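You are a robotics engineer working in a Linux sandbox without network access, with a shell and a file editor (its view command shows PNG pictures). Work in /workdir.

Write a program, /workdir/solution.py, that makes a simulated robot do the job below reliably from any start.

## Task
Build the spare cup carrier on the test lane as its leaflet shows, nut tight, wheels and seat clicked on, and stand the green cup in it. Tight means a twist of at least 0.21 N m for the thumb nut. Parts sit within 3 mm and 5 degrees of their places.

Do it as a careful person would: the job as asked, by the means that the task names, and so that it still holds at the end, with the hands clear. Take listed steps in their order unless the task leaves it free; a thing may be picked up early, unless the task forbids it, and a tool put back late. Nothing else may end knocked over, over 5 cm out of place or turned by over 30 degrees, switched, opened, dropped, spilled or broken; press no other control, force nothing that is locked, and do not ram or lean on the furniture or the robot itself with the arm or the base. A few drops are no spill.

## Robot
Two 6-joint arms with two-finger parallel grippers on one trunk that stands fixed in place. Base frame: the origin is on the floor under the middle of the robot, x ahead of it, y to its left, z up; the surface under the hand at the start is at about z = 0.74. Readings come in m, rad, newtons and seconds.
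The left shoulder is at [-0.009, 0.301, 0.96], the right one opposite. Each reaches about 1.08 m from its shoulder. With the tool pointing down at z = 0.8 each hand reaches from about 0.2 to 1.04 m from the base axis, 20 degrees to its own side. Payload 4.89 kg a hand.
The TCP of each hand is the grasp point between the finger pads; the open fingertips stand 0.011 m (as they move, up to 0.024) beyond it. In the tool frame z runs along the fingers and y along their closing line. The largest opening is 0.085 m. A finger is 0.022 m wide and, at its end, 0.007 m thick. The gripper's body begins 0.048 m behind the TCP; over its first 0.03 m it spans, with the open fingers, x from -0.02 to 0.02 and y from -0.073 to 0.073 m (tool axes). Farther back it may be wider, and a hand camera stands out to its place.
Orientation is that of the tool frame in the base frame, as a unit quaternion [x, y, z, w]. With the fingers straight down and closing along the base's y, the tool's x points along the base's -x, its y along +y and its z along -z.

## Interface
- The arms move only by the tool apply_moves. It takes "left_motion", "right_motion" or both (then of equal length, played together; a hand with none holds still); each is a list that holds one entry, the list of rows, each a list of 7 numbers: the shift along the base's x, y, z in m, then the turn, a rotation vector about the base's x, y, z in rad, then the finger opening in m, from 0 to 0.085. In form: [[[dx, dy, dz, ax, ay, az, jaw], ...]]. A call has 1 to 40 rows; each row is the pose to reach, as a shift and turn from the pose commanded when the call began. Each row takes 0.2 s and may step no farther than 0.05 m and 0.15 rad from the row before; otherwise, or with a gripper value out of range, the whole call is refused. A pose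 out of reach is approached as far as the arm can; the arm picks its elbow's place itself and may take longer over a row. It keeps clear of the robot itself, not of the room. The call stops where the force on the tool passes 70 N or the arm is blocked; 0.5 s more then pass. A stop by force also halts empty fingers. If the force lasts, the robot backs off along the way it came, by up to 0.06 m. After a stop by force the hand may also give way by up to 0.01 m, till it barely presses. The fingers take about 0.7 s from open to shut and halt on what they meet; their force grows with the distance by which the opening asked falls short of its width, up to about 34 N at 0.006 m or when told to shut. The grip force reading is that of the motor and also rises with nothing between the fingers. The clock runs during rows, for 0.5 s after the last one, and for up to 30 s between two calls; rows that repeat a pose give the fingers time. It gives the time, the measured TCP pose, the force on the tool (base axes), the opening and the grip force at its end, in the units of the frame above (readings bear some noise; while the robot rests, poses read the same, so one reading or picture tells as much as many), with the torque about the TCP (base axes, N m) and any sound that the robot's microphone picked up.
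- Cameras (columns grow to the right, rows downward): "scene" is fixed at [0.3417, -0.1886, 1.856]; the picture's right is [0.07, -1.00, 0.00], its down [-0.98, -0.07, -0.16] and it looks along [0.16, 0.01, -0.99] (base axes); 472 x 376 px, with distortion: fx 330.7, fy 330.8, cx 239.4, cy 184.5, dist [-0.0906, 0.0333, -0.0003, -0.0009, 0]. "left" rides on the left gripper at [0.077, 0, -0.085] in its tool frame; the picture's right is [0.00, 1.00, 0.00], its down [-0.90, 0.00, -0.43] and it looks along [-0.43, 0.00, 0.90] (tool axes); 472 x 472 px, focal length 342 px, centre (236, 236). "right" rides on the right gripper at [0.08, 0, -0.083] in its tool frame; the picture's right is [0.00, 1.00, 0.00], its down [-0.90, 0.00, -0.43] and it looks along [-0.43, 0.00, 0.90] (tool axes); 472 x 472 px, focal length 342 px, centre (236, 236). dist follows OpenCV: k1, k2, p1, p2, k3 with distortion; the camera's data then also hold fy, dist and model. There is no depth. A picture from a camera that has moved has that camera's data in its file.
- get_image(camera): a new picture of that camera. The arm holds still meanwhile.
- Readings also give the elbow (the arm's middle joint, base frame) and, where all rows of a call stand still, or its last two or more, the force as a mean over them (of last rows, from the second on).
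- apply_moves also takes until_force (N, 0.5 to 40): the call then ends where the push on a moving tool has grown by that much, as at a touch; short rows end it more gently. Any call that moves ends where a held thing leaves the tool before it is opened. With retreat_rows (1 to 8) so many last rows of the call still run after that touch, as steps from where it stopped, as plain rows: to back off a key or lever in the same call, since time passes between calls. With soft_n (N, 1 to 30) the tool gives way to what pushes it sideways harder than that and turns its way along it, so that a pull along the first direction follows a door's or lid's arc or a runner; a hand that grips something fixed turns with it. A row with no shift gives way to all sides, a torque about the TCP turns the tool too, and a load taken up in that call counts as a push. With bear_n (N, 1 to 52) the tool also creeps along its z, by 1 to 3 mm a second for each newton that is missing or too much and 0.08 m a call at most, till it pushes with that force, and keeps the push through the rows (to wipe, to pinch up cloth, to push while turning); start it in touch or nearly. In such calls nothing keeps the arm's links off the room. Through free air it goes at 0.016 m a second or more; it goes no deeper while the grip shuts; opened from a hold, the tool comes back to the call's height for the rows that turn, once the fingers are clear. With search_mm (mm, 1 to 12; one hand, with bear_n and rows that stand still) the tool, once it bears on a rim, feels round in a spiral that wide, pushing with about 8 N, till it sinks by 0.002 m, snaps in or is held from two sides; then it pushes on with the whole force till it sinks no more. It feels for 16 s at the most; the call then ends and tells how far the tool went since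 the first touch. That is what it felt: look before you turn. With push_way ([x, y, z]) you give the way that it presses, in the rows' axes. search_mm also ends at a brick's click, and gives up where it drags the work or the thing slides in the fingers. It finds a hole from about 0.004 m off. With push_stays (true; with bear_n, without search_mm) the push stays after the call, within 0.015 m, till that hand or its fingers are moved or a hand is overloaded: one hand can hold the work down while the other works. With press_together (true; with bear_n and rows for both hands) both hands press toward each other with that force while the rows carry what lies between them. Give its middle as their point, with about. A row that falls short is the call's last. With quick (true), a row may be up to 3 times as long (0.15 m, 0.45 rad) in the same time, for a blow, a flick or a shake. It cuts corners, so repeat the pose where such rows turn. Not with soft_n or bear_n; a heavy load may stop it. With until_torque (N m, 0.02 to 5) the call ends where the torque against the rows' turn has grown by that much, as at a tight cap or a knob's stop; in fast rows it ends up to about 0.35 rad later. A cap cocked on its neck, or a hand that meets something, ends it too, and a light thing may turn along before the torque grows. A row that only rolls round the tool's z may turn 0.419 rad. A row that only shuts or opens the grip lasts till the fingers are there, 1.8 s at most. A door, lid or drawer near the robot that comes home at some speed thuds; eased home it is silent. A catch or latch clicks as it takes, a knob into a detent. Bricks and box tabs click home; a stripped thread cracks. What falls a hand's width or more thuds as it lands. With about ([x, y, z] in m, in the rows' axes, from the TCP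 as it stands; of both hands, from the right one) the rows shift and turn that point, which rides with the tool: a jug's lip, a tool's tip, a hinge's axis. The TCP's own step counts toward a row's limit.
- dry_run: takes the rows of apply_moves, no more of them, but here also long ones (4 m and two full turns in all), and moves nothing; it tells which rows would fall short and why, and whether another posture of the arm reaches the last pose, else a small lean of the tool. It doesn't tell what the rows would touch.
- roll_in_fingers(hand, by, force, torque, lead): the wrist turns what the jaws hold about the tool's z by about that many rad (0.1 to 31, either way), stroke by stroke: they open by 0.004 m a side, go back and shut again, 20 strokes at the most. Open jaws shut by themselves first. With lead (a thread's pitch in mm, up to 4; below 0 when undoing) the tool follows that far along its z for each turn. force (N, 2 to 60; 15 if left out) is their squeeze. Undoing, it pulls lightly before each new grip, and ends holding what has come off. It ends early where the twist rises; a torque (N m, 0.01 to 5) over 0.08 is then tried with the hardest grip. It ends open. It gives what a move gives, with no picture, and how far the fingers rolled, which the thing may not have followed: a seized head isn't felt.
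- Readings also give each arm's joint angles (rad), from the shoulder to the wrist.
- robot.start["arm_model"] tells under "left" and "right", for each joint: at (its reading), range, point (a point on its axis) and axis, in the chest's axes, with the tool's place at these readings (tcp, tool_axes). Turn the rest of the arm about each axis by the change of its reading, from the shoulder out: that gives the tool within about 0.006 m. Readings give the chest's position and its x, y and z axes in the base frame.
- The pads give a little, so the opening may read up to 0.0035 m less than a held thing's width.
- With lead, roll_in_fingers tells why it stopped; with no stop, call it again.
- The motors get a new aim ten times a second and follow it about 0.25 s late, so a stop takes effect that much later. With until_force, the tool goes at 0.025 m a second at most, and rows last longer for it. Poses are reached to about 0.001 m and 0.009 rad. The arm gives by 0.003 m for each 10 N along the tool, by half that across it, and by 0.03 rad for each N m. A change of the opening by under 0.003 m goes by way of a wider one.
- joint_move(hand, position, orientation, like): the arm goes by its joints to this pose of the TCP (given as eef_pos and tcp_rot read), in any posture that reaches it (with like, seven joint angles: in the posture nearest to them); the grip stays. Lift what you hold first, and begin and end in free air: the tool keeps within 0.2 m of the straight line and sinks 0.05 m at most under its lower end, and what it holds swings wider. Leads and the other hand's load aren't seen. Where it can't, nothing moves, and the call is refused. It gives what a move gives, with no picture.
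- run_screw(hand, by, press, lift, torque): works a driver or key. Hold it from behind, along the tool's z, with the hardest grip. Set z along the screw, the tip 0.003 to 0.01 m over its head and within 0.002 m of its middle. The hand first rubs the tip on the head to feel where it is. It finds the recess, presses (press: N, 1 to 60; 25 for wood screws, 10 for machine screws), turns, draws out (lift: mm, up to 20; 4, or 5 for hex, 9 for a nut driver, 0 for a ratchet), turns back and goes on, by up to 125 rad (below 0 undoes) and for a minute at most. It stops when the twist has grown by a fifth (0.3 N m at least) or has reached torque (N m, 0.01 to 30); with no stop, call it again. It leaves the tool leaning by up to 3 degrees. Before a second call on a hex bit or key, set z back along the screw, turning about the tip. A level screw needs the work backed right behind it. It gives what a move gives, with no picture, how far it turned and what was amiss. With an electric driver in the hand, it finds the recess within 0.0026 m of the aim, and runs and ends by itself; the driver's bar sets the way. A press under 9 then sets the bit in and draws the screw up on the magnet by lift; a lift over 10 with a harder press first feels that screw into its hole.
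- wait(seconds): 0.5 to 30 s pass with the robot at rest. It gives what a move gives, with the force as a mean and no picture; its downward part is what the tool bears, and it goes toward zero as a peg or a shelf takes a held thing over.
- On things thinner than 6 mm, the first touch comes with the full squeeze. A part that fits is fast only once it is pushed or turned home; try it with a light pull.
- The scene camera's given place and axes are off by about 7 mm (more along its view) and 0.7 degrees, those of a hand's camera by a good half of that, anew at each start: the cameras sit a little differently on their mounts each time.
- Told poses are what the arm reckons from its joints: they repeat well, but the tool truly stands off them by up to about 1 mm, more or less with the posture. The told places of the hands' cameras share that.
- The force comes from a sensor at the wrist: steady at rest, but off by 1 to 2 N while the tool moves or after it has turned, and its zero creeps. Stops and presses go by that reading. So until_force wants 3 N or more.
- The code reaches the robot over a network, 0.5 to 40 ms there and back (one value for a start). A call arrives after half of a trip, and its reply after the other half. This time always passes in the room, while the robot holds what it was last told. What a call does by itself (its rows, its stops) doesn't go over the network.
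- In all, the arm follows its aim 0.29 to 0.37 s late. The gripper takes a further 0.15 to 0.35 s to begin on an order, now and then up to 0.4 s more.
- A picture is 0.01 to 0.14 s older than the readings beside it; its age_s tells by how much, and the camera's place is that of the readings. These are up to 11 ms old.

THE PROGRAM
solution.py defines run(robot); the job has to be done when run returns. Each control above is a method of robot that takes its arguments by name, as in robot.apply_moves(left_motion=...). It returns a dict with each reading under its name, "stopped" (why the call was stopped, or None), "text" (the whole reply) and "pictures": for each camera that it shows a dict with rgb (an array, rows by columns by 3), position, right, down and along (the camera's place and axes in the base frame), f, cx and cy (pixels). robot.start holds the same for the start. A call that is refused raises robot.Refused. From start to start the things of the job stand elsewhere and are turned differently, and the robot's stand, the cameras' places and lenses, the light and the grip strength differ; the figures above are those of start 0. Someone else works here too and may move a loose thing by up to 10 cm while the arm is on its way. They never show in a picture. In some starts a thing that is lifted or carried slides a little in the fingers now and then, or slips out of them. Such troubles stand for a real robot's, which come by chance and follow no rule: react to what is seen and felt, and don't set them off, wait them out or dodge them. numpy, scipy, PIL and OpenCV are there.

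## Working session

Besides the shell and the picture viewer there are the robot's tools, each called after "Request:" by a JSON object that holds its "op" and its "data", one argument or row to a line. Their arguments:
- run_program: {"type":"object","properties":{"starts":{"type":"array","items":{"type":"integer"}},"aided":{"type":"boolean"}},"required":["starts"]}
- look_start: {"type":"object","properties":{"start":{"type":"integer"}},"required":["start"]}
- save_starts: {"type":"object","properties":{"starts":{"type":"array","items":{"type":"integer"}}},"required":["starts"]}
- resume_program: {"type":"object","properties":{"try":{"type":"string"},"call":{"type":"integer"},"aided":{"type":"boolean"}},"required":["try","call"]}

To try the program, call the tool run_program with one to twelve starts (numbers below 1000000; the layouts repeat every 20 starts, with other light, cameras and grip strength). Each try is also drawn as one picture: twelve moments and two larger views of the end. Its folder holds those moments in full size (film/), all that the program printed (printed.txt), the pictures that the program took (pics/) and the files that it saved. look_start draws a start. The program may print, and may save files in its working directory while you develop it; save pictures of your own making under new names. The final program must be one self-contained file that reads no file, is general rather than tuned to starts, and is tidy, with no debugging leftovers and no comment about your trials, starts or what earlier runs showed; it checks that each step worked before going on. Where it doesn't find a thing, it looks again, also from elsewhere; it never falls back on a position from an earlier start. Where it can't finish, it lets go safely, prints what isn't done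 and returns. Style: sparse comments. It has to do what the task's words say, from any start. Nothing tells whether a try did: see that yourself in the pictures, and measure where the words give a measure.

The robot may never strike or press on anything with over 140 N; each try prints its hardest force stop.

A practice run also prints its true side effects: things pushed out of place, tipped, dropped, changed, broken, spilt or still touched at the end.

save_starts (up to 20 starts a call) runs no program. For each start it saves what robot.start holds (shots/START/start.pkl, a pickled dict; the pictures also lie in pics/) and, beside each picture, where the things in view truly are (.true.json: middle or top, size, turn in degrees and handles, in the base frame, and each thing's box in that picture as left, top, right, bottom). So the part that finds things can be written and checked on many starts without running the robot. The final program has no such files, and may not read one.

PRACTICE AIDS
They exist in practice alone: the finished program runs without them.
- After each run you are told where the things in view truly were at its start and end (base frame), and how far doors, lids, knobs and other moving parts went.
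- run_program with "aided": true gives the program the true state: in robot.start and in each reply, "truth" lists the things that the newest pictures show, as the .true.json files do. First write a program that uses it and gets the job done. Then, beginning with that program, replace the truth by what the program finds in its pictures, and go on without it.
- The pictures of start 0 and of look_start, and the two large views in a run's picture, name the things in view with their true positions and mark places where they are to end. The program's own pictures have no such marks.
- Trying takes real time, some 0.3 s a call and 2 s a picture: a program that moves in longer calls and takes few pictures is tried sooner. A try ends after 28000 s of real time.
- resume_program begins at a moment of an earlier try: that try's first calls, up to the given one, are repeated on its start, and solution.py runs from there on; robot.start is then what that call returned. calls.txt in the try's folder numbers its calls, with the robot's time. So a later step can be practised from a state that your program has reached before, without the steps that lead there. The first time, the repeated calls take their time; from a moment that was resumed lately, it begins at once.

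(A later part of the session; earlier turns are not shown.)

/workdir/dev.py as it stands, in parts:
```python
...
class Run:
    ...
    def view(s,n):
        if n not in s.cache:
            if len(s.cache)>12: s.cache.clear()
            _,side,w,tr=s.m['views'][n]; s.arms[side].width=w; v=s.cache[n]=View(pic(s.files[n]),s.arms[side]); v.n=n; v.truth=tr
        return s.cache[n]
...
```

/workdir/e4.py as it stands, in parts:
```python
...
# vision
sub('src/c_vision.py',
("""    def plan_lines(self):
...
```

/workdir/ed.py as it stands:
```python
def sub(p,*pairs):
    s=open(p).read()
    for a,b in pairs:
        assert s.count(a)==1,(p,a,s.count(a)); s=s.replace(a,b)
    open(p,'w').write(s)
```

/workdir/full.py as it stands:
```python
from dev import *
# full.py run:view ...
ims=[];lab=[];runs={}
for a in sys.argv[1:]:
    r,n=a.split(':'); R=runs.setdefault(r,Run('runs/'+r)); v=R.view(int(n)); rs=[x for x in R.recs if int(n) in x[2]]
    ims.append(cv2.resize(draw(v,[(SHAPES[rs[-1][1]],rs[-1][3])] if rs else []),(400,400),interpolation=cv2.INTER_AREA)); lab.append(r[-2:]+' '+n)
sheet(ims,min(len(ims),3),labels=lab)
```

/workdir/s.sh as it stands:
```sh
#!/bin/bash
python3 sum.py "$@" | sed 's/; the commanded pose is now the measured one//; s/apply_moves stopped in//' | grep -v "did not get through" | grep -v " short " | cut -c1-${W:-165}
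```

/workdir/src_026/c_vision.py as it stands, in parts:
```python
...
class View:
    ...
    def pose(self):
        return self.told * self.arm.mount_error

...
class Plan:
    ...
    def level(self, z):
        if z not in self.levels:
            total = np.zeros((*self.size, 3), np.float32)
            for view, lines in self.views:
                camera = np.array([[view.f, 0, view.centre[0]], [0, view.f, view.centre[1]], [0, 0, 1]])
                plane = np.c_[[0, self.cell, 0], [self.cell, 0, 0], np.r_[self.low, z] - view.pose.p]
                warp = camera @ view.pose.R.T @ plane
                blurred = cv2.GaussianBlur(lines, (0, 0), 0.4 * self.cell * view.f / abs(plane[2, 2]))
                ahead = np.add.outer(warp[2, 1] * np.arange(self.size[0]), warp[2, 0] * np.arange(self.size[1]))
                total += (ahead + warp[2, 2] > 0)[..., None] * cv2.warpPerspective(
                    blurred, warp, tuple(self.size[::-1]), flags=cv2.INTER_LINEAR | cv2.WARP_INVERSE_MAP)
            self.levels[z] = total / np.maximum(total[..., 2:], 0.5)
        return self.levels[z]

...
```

```bash
cd /workdir && W=190 ./s.sh 027_start44 | head -22; head -c 1500 runs/027_start44/log.txt | head -3; grep -n "FIND clamp" -A12 runs/027_start44/log.txt | cut -c1-220 | head -30
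```

```text
== 027_start44 6 steps 0 searches
  clamp [52 p26 99s] SHIFT cup [412. -259. 740.] tilt 0 -> 0
  clamp [64 p29 148s] DROP cup [495. -373. 776.] 3
  clamp [65 p29 150s] PRINT synthetic drop
  clamp [68 p30 154s] TRUTH cup unknown [530. -441. 777.] tilt 82 off in tool [539. -374. 908.]
  clamp [68 p30 154s] TRUTH wheel [574. -446. 747.] tilt 0 off [4.1 -0.9 0.] in tool [539. -374. 908.]
  clamp [117 p50 324s] FOUND cup [533. -445. 777.] tilt 82 cpu 85
  clamp [120 p51 340s] TRUTH cup [530. -441. 777.] tilt 82 off [-3. 4.3 -0.3] in tool [629. -137. 867.]
  sled [159 p63 396s] DROP sled [491. -37. 814.] 11
  sled [160 p63 398s] PRINT synthetic drop
  sled [163 p64 401s] TRUTH sled unknown [495. 15. 783.] tilt 18 off in tool [541. -33. 908.]
  sled [171 p68 443s] FOUND sled [495. 16. 783.] tilt 18 cpu 84
  wheel [256 p94 601s] SHIFT cup [412. -259. 740.] tilt 82 -> 0
  wheel [260 p96 615s] measure cup [0.54] rise 0.6 d [-2.76 3.99 0.] rot [-0.01 -0. 0.27] lane [-252.14 66.28 29.97] 
  wheel [265 p97 624s] !! heard: crack
  wheel [266 p97 626s] PRINT the cup was missed; the fingers closed to 58 mm
  wheel [269 p98 630s] TRUTH cup unknown [537. -438. 776.] tilt 83 off in tool [522. -395. 908.]
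  wheel [269 p98 630s] TRUTH wheel [575. -446. 747.] tilt 0 off [5.1 -0.9 0.] in tool [522. -395. 908.]
  wheel [307 p113 745s] FOUND cup [541. -438. 777.] tilt 82 cpu 45
  wheel [307 p113 745s] SHIFT cup [412. -259. 740.] tilt 82 -> 0
  wheel [309 p114 760s] TRUTH cup [537. -438. 776.] tilt 83 off [-3.7 0.6 -1.2] in tool [511. -339. 910.]
  wheel [314 p116 768s] measure cup [0.41 0.22] rise -0.8 d [-0.15 -0.25 0.] rot [-0.04 -0.02 0.26] lane [-248.28 56.97 29.97] 
[52 p26 99s] STEP clamp
[52 p26 99s] SHIFT cup [ 412. -259.  740.] tilt 0 -> 0
[52 p26 99s] pick cup right lean 7 cost 0.60 [ 714. -479.  740.]
```

```bash
cd /workdir && sed -n '/\[377 /,/\[392 /p' runs/027_start40/log.txt | cut -c1-200 | head -20; W=200 ./s.sh 027_start41 027_start42 027_start43 027_start45 | grep -v "measure\|hold \|synthetic"
```

```text
[377 p114 771s]   measure wheel [0.5  0.74] rise -0.4 d [ 0.1  -0.06  0.  ] rot [ 0.   -0.01  0.18] lane [ 28.84 147.05  10.75] 
[382 p114 780s] PRINT the left arm did not get through (out of reach)
[385 p115 785s]   hold wheel 0.74 d [-0.02  0.08  0.01] rot [0.03 0.03 0.09] w 22.1/22.1 true [ 0.6 -0.5 -0.3] tilt 90
[387 p115 789s]   lower gap 0.0 touch true [ 0.1 -0.7 -0.3] tilt 90
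[390 p115 794s] SHIFT wheel [ 413. -119.  740.] tilt 90 -> 0
[390 p115 794s] pick wheel left lean 23 cost 2.08 [435. -59. 751.]
[392 p116 798s]   measure wheel [0.49] rise 0.0 d [ 0.95 -1.92  0.  ] rot [-0.   -0.   -0.92] lane [ 28.72 146.17  10.75] 
== 027_start41 15 steps 6 searches
  clamp [138 p58 305s] DROP clamp [574. -189. 809.] 35
  clamp [142 p59 311s] TRUTH clamp unknown [563. -186. 761.] tilt 0 off in tool [589. -160. 909.]
  clamp [152 p63 353s] FOUND clamp [563. -186. 761.] tilt 0 cpu 54
  sled [192 p75 441s] DROP sled [674. -110. 821.] 3
  sled [196 p76 446s] TRUTH sled unknown [682. -107. 817.] tilt 0 off in tool [719. -111. 909.]
  sled [206 p80 495s] FOUND sled [682. -107. 817.] tilt 0 cpu 78
  seal [325 p114 691s] TRUTH seal held [686. -136. 804.] tilt 6 off [3.4 3.5 -3.1] in tool [-5.1 -1.3 2.2]
  seal [327 p114 697s] lower gap 4.8 touch true [0.5 -2.4 1.3] tilt 2
  nut [361 p124 751s] SHIFT nut [662. -410. 740.] tilt 0 -> 0
  nut [373 p126 774s] DROP nut [678. -413. 776.] 41
  nut [377 p127 778s] TRUTH nut unknown [657. -319. 747.] tilt 0 off in tool [708. -389. 908.]
  nut [385 p131 795s] FOUND nut [657. -319. 747.] tilt 0 cpu 6
  weight [438 p146 1017s] !!  row 1 (right hand): the held thing left the tool
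  weight [441 p147 1019s] TRUTH weight [763. -285. 752.] tilt 90 off [-218.3 150.1 1.] in tool [651. -204. 909.]
  weight [473 p162 1091s] FOUND weight [763. -285. 752.] tilt 90 cpu 16
  weight [473 p162 1091s] SHIFT weight [714. -358. 752.] tilt 90 -> 90
  weight [487 p165 1120s] SHIFT weight [632. -320. 740.] tilt 90 -> 0
  weight [526 p175 1191s] SHIFT cup [752. -380. 740.] tilt 0 -> 0
  weight [536 p177 1214s] DROP cup [754. -339. 784.] 30
  weight [540 p178 1219s] TRUTH cup unknown [679. -585. 776.] tilt 83 off in tool [810. -364. 908.]
  weight [580 p197 1348s] FOUND cup [677. -584. 777.] tilt 82 cpu 72
  weight [590 p201 1372s] TRUTH weight [964. -445. 751.] tilt 1 off [-17.3 -9.9 0.] in tool [965. -404. 817.]
  weight [590 p201 1372s] PRINT the weight is not where it was seen
  weight [593 p202 1378s] TRUTH weight [899. -479. 751.] tilt 0 off [215.8 -305.6 -40.3] in tool [945. -406. 908.]
  weight [602 p206 1405s] FOUND weight [899. -479. 751.] tilt 0 cpu 6
  slug [644 p219 1471s] DROP slug [601. -148. 840.] 14
  slug [648 p220 1476s] TRUTH slug [501. -89. 747.] tilt 90 off [-87.4 449.5 -6.] in tool [646. -153. 909.]
  slug [656 p224 1491s] FOUND slug [501. -89. 747.] tilt 90 cpu 5
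  slug [656 p224 1491s] SHIFT slug [572. -110. 740.] tilt 90 -> 0
  slug [717 p240 1616s] PRESS 12 4 d [-6.02 1.43 7.46] gap -2.5 19s true [2.7 -0.8 -2.7] tilt 11 F [1.4 1.3 0.5]
  cup [991 p352 2480s] FOUND cup [678. -585. 777.] tilt 82 cpu 434
  cup [991 p352 2480s] PRINT stopped: there is no way to grip the cup
  cup [994 p352 2496s] PRINT not done: cup
== 027_start42 7 steps 4 searches
  wheel [158 p58 287s] DROP wheel [876. -166. 824.] 45
  wheel [162 p59 293s] TRUTH wheel [831. -242. 747.] tilt 180 off [46.9 -91.6 -31.4] in tool [841. -134. 912.]
  wheel [172 p63 317s] FOUND wheel [832. -242. 747.] tilt 0 cpu 7
  wheel [196 p69 360s] PRESS 20 d [0.04 -0.2 0.31] gap -2.0 4s true [-1.4 -2.8 -2.9] tilt 178 F [-1.2 -0.5 2.7]
  wheel [198 p69 363s] PRESS 32 d [-0.26 -0.32 0.05] gap -2.1 4s true [-1.1 -2.5 -2.9] tilt 178 F [-0.7 -0.9 3.2]
  wheel [198 p69 363s] PRINT the wheel does not take hold, so it will be turned over
  wheel [207 p70 379s] SHIFT wheel [747. -276. 751.] tilt 180 -> 90
  wheel [223 p73 415s] SHIFT wheel [692. -241. 740.] tilt 90 -> 0
  wheel [242 p77 458s] TRUTH wheel [691. -237. 747.] tilt 0 off [-1. 3.6 0.] in tool [799. -60. 898.]
  seal [297 p91 540s] DROP seal [934. -102. 854.] 30
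  seal [299 p91 544s] PRINT stopped: not found: seal
  seal [300 p91 566s] PRINT stopped: the right arm finds no way back
  seal [300 p91 566s] PRINT not done: seal, drum, nut, weight, weight, slug, slug, seat, cup
== 027_start43 8 steps 4 searches
  clamp [54 p27 136s] TRUTH slug [910. -436. 753.] tilt 0 off [2. -3.3 0.] in tool [675. -93. 878.]
  sled [94 p39 209s] DROP sled [618. 16. 817.] 13
  sled [98 p40 213s] TRUTH sled unknown [623. 34. 779.] tilt 19 off in tool [657. 48. 919.]
  sled [108 p44 263s] FOUND sled [623. 35. 777.] tilt 19 cpu 119
  seal [234 p81 495s] DROP seal [710. -61. 856.] 48
  seal [238 p82 502s] TRUTH seal unknown [795. 37. 752.] tilt 10 off in tool [733. -24. 919.]
  seal [248 p86 528s] FOUND seal [795. 38. 751.] tilt 10 cpu 10
  drum [292 p99 604s] DROP drum [704. -61. 834.] 8
  drum [296 p100 609s] TRUTH drum unknown [686. 10. 774.] tilt 15 off in tool [684. -100. 917.]
  drum [505 p190 1270s] PRINT stopped: not found: drum
  drum [507 p190 1279s] PRINT not done: drum, nut, weight, weight, slug, slug, seat, cup
== 027_start45 15 steps 3 searches
  clamp [69 p31 157s] DROP clamp [572. -254. 829.] 35
  clamp [73 p32 163s] TRUTH clamp unknown [571. -269. 761.] tilt 0 off in tool [563. -208. 911.]
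  clamp [81 p36 199s] FOUND clamp [572. -270. 761.] tilt 0 cpu 50
  seal [232 p81 459s] lower gap 3.6 touch true [1.3 -2.3 0.2] tilt 1
  nut [281 p96 537s] DROP nut [579. -238. 799.] 42
  nut [285 p97 542s] TRUTH nut unknown [461. -253. 747.] tilt 0 off in tool [625. -244. 911.]
  nut [293 p101 560s] FOUND nut [461. -254. 747.] tilt 0 cpu 7
  slug [405 p136 901s] DROP slug [626. -257. 762.] 2
  slug [409 p137 906s] TRUTH slug [614. -262. 747.] tilt 90 off [20. -171.3 -46.3] in tool [663. -278. 911.]
  slug [417 p141 926s] FOUND slug [615. -263. 747.] tilt 90 cpu 6
  slug [417 p141 926s] SHIFT slug [553. -240. 740.] tilt 90 -> 0
```

```bash
cd /workdir && python3 - <<'E'
from ed import *
sub('src/c_vision.py',
("""            for view, lines in self.views:
""","""            for view, lines in self.views:
                if view.pose.p[2] < z + 0.04:
                    continue
"""))
E
awk '/DROP drum/{f=1} f' runs/027_start43/log.txt | cut -c1-250 | head -12;  awk '/DROP cup/{f=1} f' runs/027_start44/log.txt | cut -c1-250 | head -12; awk '/DROP cup/{f=1} f' runs/027_start41/log.txt | cut -c1-250 | head -12; python3 full.py 027_start43:{100,101,102} 027_start44:{30,31,32}
```

```text
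[292 p99 604s] DROP drum [704. -61. 834.] 8
[293 p99 606s] PRINT synthetic drop
[294 p99 608s] FIND drum [703. -64. 854.]
[296 p100 609s]    TRUTH drum unknown [686.  10. 774.] tilt 15 off  in tool [ 684. -100.  917.]
[298 p101 613s]     candidates drum 0.51 [686.  10. 774.] tilt 15 askew room; drum 0.23 [688.  10. 780.] tilt 24 askew room; drum 0.20 [686.  15. 759.] tilt 0  room
[304 p104 629s]     candidates drum 0.33 [688.  12. 777.] tilt 18 askew room; drum 0.27 [688.  11. 777.] tilt 21 askew room; drum 0.23 [686.  15. 759.] tilt 0  room; drum 0.18 [684.  15. 787.] tilt 33 askew 
[309 p106 647s]     candidates drum 0.60 [685.  12. 773.] tilt 15 askew room; drum 0.23 [690.  14. 759.] tilt 0  room
[319 p110 674s]     candidates drum 0.43 [687.  11. 774.] tilt 17 askew room; drum 0.29 [687.  14. 759.] tilt 0  room; drum 0.27 [685.  12. 783.] tilt 31 askew room; drum 0.16 [686.  19. 777.] tilt 15 askew room
[323 p112 686s]     candidates drum 0.34 [688.  15. 787.] tilt 30 askew ; drum 0.31 [689.  15. 773.] tilt 15 askew room; drum 0.31 [685.  18. 792.] tilt 43 askew ; drum 0.26 [687.  13. 759.] tilt 0  room
[331 p115 707s]     candidates drum 0.35 [688.  12. 775.] tilt 15 askew room; drum 0.24 [686.  14. 759.] tilt 0  room; drum 0.22 [684.  15. 787.] tilt 34 askew ; drum 0.19 [688.  14. 784.] tilt 28 askew 
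[386 p139 858s]     candidates drum 0.26 [686.   8. 777.] tilt 19 askew room
[392 p142 874s]     candidates drum 0.36 [684.  12. 776.] tilt 19 askew room; drum 0.25 [690.  12. 759.] tilt 0  room; drum 0.24 [684.  14. 778.] tilt 21 askew room
[64 p29 148s] DROP cup [ 495. -373.  776.] 3
[65 p29 150s] PRINT synthetic drop
[66 p29 151s] FIND cup [ 493. -374.  828.]
[68 p30 154s]    TRUTH cup unknown [ 530. -441.  777.] tilt 82 off  in tool [ 539. -374.  908.]
[68 p30 154s]    TRUTH wheel  [ 574. -446.  747.] tilt 0 off [ 4.1 -0.9  0. ] in tool [ 539. -374.  908.]
[70 p31 157s]     candidates cup 0.54 [ 530. -439.  777.] tilt 82  room; cup 0.43 [ 530. -438.  782.] tilt 86 askew room; cup 0.37 [ 651. -483.  777.] tilt 82  room; cup 0.33 [ 650. -483.  776.] tilt 83 askew 
[76 p34 182s]     candidates cup 0.29 [ 528. -437.  783.] tilt 88 askew room; cup 0.11 [ 561. -533.  785.] tilt 90 askew room
[89 p39 231s]     candidates cup 0.38 [ 453. -515.  777.] tilt 82  room; cup 0.31 [ 527. -435.  783.] tilt 85 askew room; cup 0.28 [ 452. -515.  780.] tilt 81 askew room; cup 0.25 [ 528. -436.  777.] tilt 82  room
[97 p42 259s]     candidates cup 0.20 [ 526. -435.  783.] tilt 89 askew room
[105 p45 281s]     candidates cup 0.22 [ 530. -435.  783.] tilt 90 askew room; cup 0.13 [ 626. -419.  788.] tilt 74 askew ; cup -0.02 [ 530. -439.  787.] tilt 89 askew room
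[109 p47 296s]     candidates cup 0.58 [ 530. -442.  777.] tilt 82  room; cup 0.55 [ 530. -443.  777.] tilt 81 askew room; cup 0.31 [ 557. -541.  794.] tilt 99 askew room; cup 0.25 [ 533. -538.  777.] tilt 82  room
[117 p50 324s]     candidates cup 0.36 [ 533. -445.  777.] tilt 82  room; cup 0.33 [ 532. -445.  781.] tilt 82 askew room; cup 0.20 [ 537. -447.  777.] tilt 82  room; cup 0.15 [ 537. -448.  780.] tilt 82 askew room
[536 p177 1214s] DROP cup [ 754. -339.  784.] 30
[537 p177 1216s] PRINT synthetic drop
[538 p177 1217s] FIND cup [ 765. -363.  829.]
[540 p178 1219s]    TRUTH cup unknown [ 679. -585.  776.] tilt 83 off  in tool [ 810. -364.  908.]
[542 p179 1223s]     candidates cup 0.25 [ 933. -407.  777.] tilt 82  room; cup 0.20 [ 813. -224.  809.] tilt 81 askew room; cup 0.19 [ 932. -408.  773.] tilt 81 askew ; cup 0.18 [ 950. -416.  782.] tilt 75 askew room
[552 p184 1262s]     candidates cup 0.48 [ 820. -163.  783.] tilt 75 askew room; cup 0.41 [ 969. -402.  797.] tilt 92 askew room; cup 0.17 [ 822. -197.  804.] tilt 82 askew room; cup 0.15 [ 968. -388.  787.] tilt 91 askew room
[564 p190 1296s]     candidates cup 0.27 [ 932. -411.  777.] tilt 82  room; cup 0.23 [ 932. -412.  777.] tilt 82 askew 
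[574 p194 1329s]     candidates cup 0.28 [ 661. -490.  777.] tilt 82  room; cup 0.25 [ 660. -491.  775.] tilt 85 askew ; cup 0.21 [ 674. -486.  777.] tilt 82  room; cup 0.19 [ 671. -487.  781.] tilt 77 askew 
[580 p197 1348s]     candidates cup 0.51 [ 677. -584.  777.] tilt 82  room; cup 0.38 [ 677. -584.  780.] tilt 78 askew 
[580 p197 1348s] FOUND cup [ 677. -584.  777.] tilt 82 cpu 72
[586 p199 1366s]   measure clamp [0.66 0.57] rise -0.5 d [ 0.13 -0.58  0.  ] rot [-0.01 -0.    0.68] lane [-0.56 -0.53 14.4 ] 1.6
[586 p199 1366s] pick weight right lean 10 cost 0.61 [ 981. -435.  740.]
```

View /workdir/m1.png

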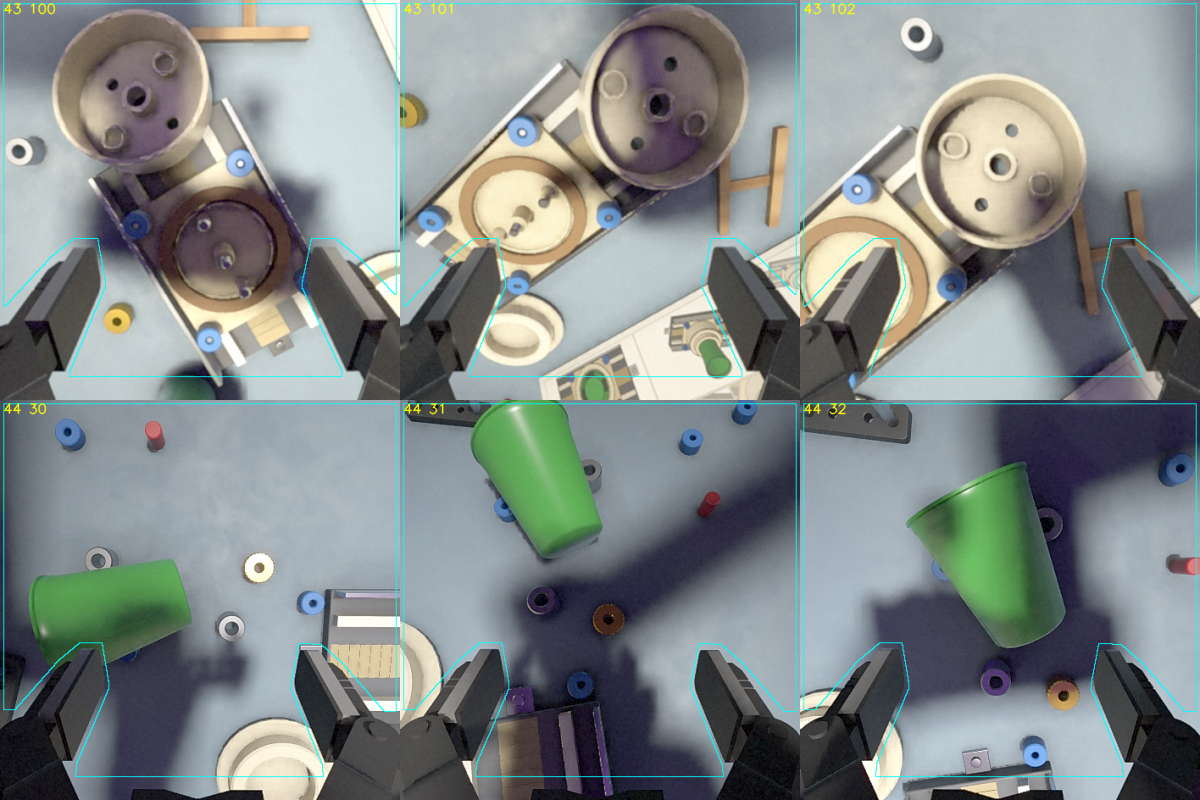

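```bash
cd /workdir && ls && wc -l src/*.py && cat build.sh debug_cfg.py && cat src/a_geom.py src/b_parts.py
```

```text
__pycache__
ba0.py
base.py
build.sh
camlib.py
crop.py
debug_cfg.py
dev.py
e2.py
e3.py
e4.py
e5.py
ed.py
ex1.py
ex2.py
ex3.py
full.py
holds.pkl
lanes.pkl
m1.png
m2.png
meas.npy
meas.py
mont.py
pics
room.py
runs
s.sh
shots
show.py
sol_prev.py
solution.py
src
src_016
src_020
src_026
st.py
start0
sum.py
t1.py
t10.py
t11.py
t12.py
t13.py
t14.py
t15.py
t16.py
t17.py
t18.py
t19.py
t2.py
t20.py
t21.py
t22.py
t23.py
t24.py
t25.py
t26.py
t27.py
t28.py
t29.py
t3.py
t30.py
t31.py
t32.py
t33.py
t34.py
t35.py
t36.py
t37.py
t38.py
t4.py
t5.py
t6.py
t7.py
t8.py
t9.py
tab.py
tri.py
   204 src/a_geom.py
    48 src/b_parts.py
   204 src/c_vision.py
   217 src/d_arm.py
   166 src/e_room.py
   205 src/f_bench.py
   273 src/g_scout.py
   224 src/h_grasps.py
   132 src/i_job.py
   227 src/j_build.py
    10 src/y_run.py
   168 src/z_debug.py
  2078 total
#!/bin/bash
# ./build.sh [final]
cd /workdir
if [ "$1" = final ]; then cat src/[a-y]_*.py > solution.py; else cat src/[a-z]_*.py > solution.py; fi
python3 -m py_compile solution.py && wc -l solution.py
STATE['rng'] = np.random.default_rng(int(abs(STATE['P'].start['left_eef_pos'][0] + STATE['P'].start['right_eef_pos'][1] * 3) * 1e6))
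STATE['chance'] = dict(clamp=0.35, sled=0.35, wheel=0.15, seal=0.35, drum=0.35, nut=0.45, weight=0.3, slug=0.3, seat=0.5, cup=0.7)
"""Builds the spare cup carrier on the test lane and stands the green cup in it."""
import contextlib
import copy
import functools
import heapq
import itertools

import cv2
import numpy as np
from scipy import ndimage
from scipy.optimize import least_squares
from scipy.spatial.transform import Rotation

MM = 0.001
TABLE = 0.74
UP = np.array([0.0, 0.0, 1.0])


def turn(vector):
    return cv2.Rodrigues(np.asarray(vector, float))[0]


def turn_of(matrix):
    return Rotation.from_matrix(matrix).as_rotvec()


def spin(yaw):
    return turn(yaw * UP)


def wrap(angle, period=2 * np.pi):
    return (angle + period / 2) % period - period / 2


def norm(vector):
    return np.linalg.norm(vector, axis=-1)


class Pose:
    def __init__(self, p, R=None):
        self.p = np.array(p, float)
        self.R = np.eye(3) if R is None else R

    def __mul__(self, other):
        return Pose(self(other.p), self.R @ other.R)

    def __call__(self, points):
        return np.asarray(points) @ self.R.T + self.p

    def inv(self):
        return Pose(-self.p @ self.R, self.R.T)

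    def moved(self, shift, rotvec=(0, 0, 0)):
        return Pose(self.p + shift, turn(rotvec) @ self.R)

    def spun(self, yaw):
        return Pose(self.p, self.R @ spin(yaw))

    def at_height(self, z):
        return Pose([*self.p[:2], z], self.R)

    @property
    def yaw(self):
        return np.arctan2(self.R[1, 0], self.R[0, 0])

    @property
    def tilt(self):
        return float(np.arccos(np.clip(self.R[2, 2], -1, 1)))


def circle(centre, radius, z):
    count = int(np.clip(radius / MM * 2.9, 18, 110))
    a = (np.arange(count) + 0.5) * 2 * np.pi / count
    c, s, o = np.cos(a), np.sin(a), np.zeros(count)
    return np.c_[centre[0] + radius * c, centre[1] + radius * s, z + o], np.c_[-s, c, o]


def segment(a, b):
    a, b = np.array(a, float), np.array(b, float)
    count = int(np.clip(norm(b - a) / MM * 0.37, 2, 45))
    k = (np.arange(count)[:, None] + 0.5) / count
    return a + k * (b - a), np.tile((b - a) / norm(b - a), (count, 1))


class Tube:
    """An upright cylinder with a bore, in mm; foot and throat are its radii at the bottom if it tapers."""

    def __init__(self, r, z0, z1, at=(0, 0), bore=0, foot=None, throat=None, holes=()):
        self.r, self.z0, self.z1, self.bore = r * MM, z0 * MM, z1 * MM, bore * MM
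        self.foot, self.throat = (foot or r) * MM, (throat or bore) * MM
        self.at = np.array(at) * MM
        self.holes = np.reshape(holes, (-1, 3)) * MM

    def gap(self, P):
        """Roughly the distance of points from the solid, below zero inside it."""
        z = P[..., 2]
        down = np.clip((self.z1 - z) / (self.z1 - self.z0), 0, 1)
        d = np.hypot(P[..., 0] - self.at[0], P[..., 1] - self.at[1])
        side = d - self.r - (self.foot - self.r) * down
        if self.bore:
            side = np.maximum(side, self.bore + (self.throat - self.bore) * down - d)
        return pierced(self, P, side)

    def outlines(self):
        rims = [circle(self.at, self.r, self.z1), circle(self.at, self.foot, self.z0)]
        if self.bore:
            rims += [circle(self.at, self.bore, self.z1), circle(self.at, self.throat, self.z0)]
        return rims + [circle(h[:2], h[2], self.z1) for h in self.holes]

    def flanks(self, eye):
        away = eye[:2] - self.at
        slope = (self.r - self.foot) / (self.z1 - self.z0)
        level = self.foot + slope * (eye[2] - self.z0)
        if norm(away) <= 1.3 * abs(level) or self.z1 - self.z0 < 7 * MM:
            return []
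        lines = []
        for side in (-1, 1):
            a = np.arctan2(away[1], away[0]) + side * np.arccos(level / norm(away))
            out = np.array([np.cos(a), np.sin(a)])
            lines.append(segment([*(self.at + self.foot * out), self.z0], [*(self.at + self.r * out), self.z1]))
        return lines


class Slab:
    """An upright box given by its half sides, in mm."""

    def __init__(self, hx, hy, z0, z1, at=(0, 0), corner=0, holes=()):
        self.half, self.z0, self.z1 = np.array([hx, hy]) * MM, z0 * MM, z1 * MM
        self.at, self.corner = np.array(at) * MM, corner * MM
        self.holes = np.reshape(holes, (-1, 3)) * MM

    def gap(self, P):
        x = np.abs(P[..., 0] - self.at[0]) - self.half[0] + self.corner
        y = np.abs(P[..., 1] - self.at[1]) - self.half[1] + self.corner
        side = np.hypot(np.maximum(x, 0), np.maximum(y, 0)) + np.minimum(np.maximum(x, y), 0)
        return pierced(self, P, side - self.corner)

    def outlines(self):
        (x, y), (hx, hy), c = self.at, self.half, self.corner
        lines = [circle(h[:2], h[2], self.z1) for h in self.holes]
        for z in (self.z1, self.z0) if self.z1 - self.z0 > 2 * MM else (self.z1,):
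            for s in (-1, 1):
                lines.append(segment([x - hx + c, y + s * hy, z], [x + hx - c, y + s * hy, z]))
                lines.append(segment([x + s * hx, y - hy + c, z], [x + s * hx, y + hy - c, z]))
        return lines

    def flanks(self, eye):
        return []


def pierced(solid, P, side):
    for x, y, r in solid.holes:
        side = np.maximum(side, r - np.hypot(P[..., 0] - x, P[..., 1] - y))
    return np.maximum(side, np.maximum(solid.z0 - P[..., 2], P[..., 2] - solid.z1))


class Shape:
    def __init__(self, *solids, ray_steps=28):
        self.solids, self.ray_steps = solids, ray_steps
        self.rims = [line for s in solids for line in s.outlines()]
        self.points = np.vstack([P for P, _ in self.rims])
        self.low, self.high = self.points[:, 2].min(), self.points[:, 2].max()
        self.tops = [(P, along) for s in solids for P, along in s.outlines()
                     if P[0, 2] == s.z1 and (self.gap(P + 1.5 * MM * UP) > 0.5 * MM).mean() > 0.5]
        self.reach = norm(self.points[:, :2]).max()
        self.middle, self.size = (self.low + self.high) / 2 * UP, max(self.reach, (self.high - self.low) / 2)
        self.end_for_end = Pose(2 * self.middle, turn([np.pi, 0, 0]))
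        self.round = all(isinstance(s, Tube) and not s.at.any() and not len(s.holes) for s in solids)

    def gap(self, P):
        return np.min([s.gap(P) for s in self.solids], axis=0)

    def skin(self):
        """Points all over the surface, about 1 mm apart."""
        axes = [np.arange(low, high + MM, MM) for low, high in zip(self.points.min(axis=0), self.points.max(axis=0))]
        grid = np.stack(np.meshgrid(*axes), axis=-1)
        return grid[np.abs(self.gap(grid) + 0.3 * MM) < 0.6 * MM]

    def resting(self, tilt):
        """The pose in which it lies on a level surface when tipped this far, with its middle over the origin."""
        R = turn([tilt, 0, 0])
        return Pose([0, -R[1] @ self.middle, -(self.points @ R[2]).min()], R)

    def hides(self, P, eye):
        """Which points this shape hides from the eye, all in its own frame."""
        ray = eye - P
        ray /= norm(ray)[:, None]
        ball = np.hypot(self.reach, (self.high - self.low) / 2)
        along = np.sum((self.middle - P) * ray, axis=1)
        chord = np.sqrt(np.maximum(ball ** 2 - norm(self.middle - P) ** 2 + along ** 2, 0))
        first, last = np.maximum(along - chord, 0), along + chord
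        rise = np.where(np.abs(ray[:, 2]) < 1e-6, 1e-6, ray[:, 2])
        ends = np.sort(np.c_[self.low - P[:, 2], self.high - P[:, 2]] / rise[:, None], axis=1)
        first, last = np.maximum(first, ends[:, 0]), np.minimum(last, ends[:, 1])
        hidden = last > first
        if hidden.any():
            t = first[hidden, None] + (last - first)[hidden, None] * np.linspace(0.02, 0.98, self.ray_steps)
            hidden[hidden] = (self.gap(P[hidden, None] + t[..., None] * ray[hidden, None]) < -0.2 * MM).any(axis=1)
        return hidden

    def edges(self, eye):
        lines = self.rims + [line for s in self.solids for line in s.flanks(eye)]
        return np.vstack([p for p, _ in lines]), np.vstack([t for _, t in lines])


SIDES = (-1, 1)
CORNERS = [(60 * a, 50 * b) for a in SIDES for b in SIDES]
SHAPES = {
    'lane': Shape(Slab(112.5, 67, 0, 13.6),
                  *[Slab(112.5, 5, 14, 23.7, (0, 40 * s)) for s in SIDES],
                  *[Slab(112.5, 2, 14, 35, (0, 65 * s)) for s in SIDES],
                  Slab(112.3, 16, 13, 14.4),
                  *[Tube(2.8, 14.4, 20, (14 * s, 0)) for s in SIDES],
                  *[Slab(9.2, 11.3, 0, 3.5, (121.7 * s, 0)) for s in SIDES]),
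    'clamp': Shape(Slab(45, 13, 0, 9.8, corner=4, holes=[(14 * s, 0, 3.7) for s in SIDES]),
                   *[Tube(5, 9.8, 41.8, (33 * s, 0)) for s in SIDES]),
    'sled': Shape(Slab(69.5, 59.5, 0, 6.4, corner=9, holes=[(33 * s, 0, 5.7) for s in SIDES]),
                  Tube(44.1, 6.4, 8, bore=42.6), Tube(8, 6.6, 27.3), Tube(3.4, 27.3, 41),
                  *[Tube(2.9, 6.6, 19, at) for at in CORNERS]),
    'wheel': Shape(Tube(10.8, 0.7, 13.8, bore=3.7)),
    'seal': Shape(Tube(56.9, 0.3, 4.9, bore=45)),
    'drum': Shape(Tube(60.8, 0.8, 37.8, bore=56.8),
                  Tube(56.8, 0, 4.3, bore=8.5, holes=[(33 * s, 0, 5.8) for s in SIDES]),
                  Tube(12.7, 4.5, 17.8, bore=8.5),
                  *[Tube(10.4, 4.3, 9.8, (0, 38 * s), bore=8) for s in SIDES]),
    'nut': Shape(Tube(13.5, 0.4, 14, bore=4.6)),
    'weight': Shape(Tube(12.2, 0.2, 21.8, bore=6.1)),
    'slug': Shape(Tube(6.9, 0.6, 25.9)),
    'seat': Shape(Tube(56, 0, 6), Tube(60.8, 6, 7.7), Tube(46, 10.7, 28, bore=35.5, foot=47.5, throat=33.9)),
    'cup': Shape(Tube(44.7, 103.4, 105.4, bore=42.1), Tube(42.7, 0, 103.4, bore=41.8, foot=29.6, throat=28.7),
                 ray_steps=110),
    'rest': Shape(*[Slab(5, 52.5, 0, 9.7, (25 * s, 0)) for s in SIDES], Slab(20, 5, 0, 6)),
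    'leaflet': Shape(Slab(155, 210, -1, 0, (155, 0))),
}


def fingertip(jaw):
    """How far the fingertips stand beyond the TCP."""
    return np.sqrt((57.15 * MM) ** 2 - (jaw / 2 - 5.5 * MM) ** 2) - 32.85 * MM


def finger_sections(jaw, side):
    """Cross-sections of one finger and its links from the tip back, as corners in the tool frame."""
    tip, face = fingertip(jaw) / MM, jaw / 2 / MM
    inward = face - 6
    cuts = [(tip, 11, face, face + 7.5), (tip - 12, 11, face, face + 11), (tip - 37, 11, face, face + 14),
            (tip - 39, 14, face, face + 15), (tip - 45, 14, face, face + 28),
            (tip - 53, 14, face - 0.15 * inward, face + 33), (tip - 60, 19.5, face - 0.3 * inward, min(face + 40, 73)),
            (-78, 20, 6, 73)]
    return np.array([[(x, side * a, z), (x, side * b, z), (-x, side * b, z), (-x, side * a, z)]
                     for z, x, a, b in cuts]) * MM
```

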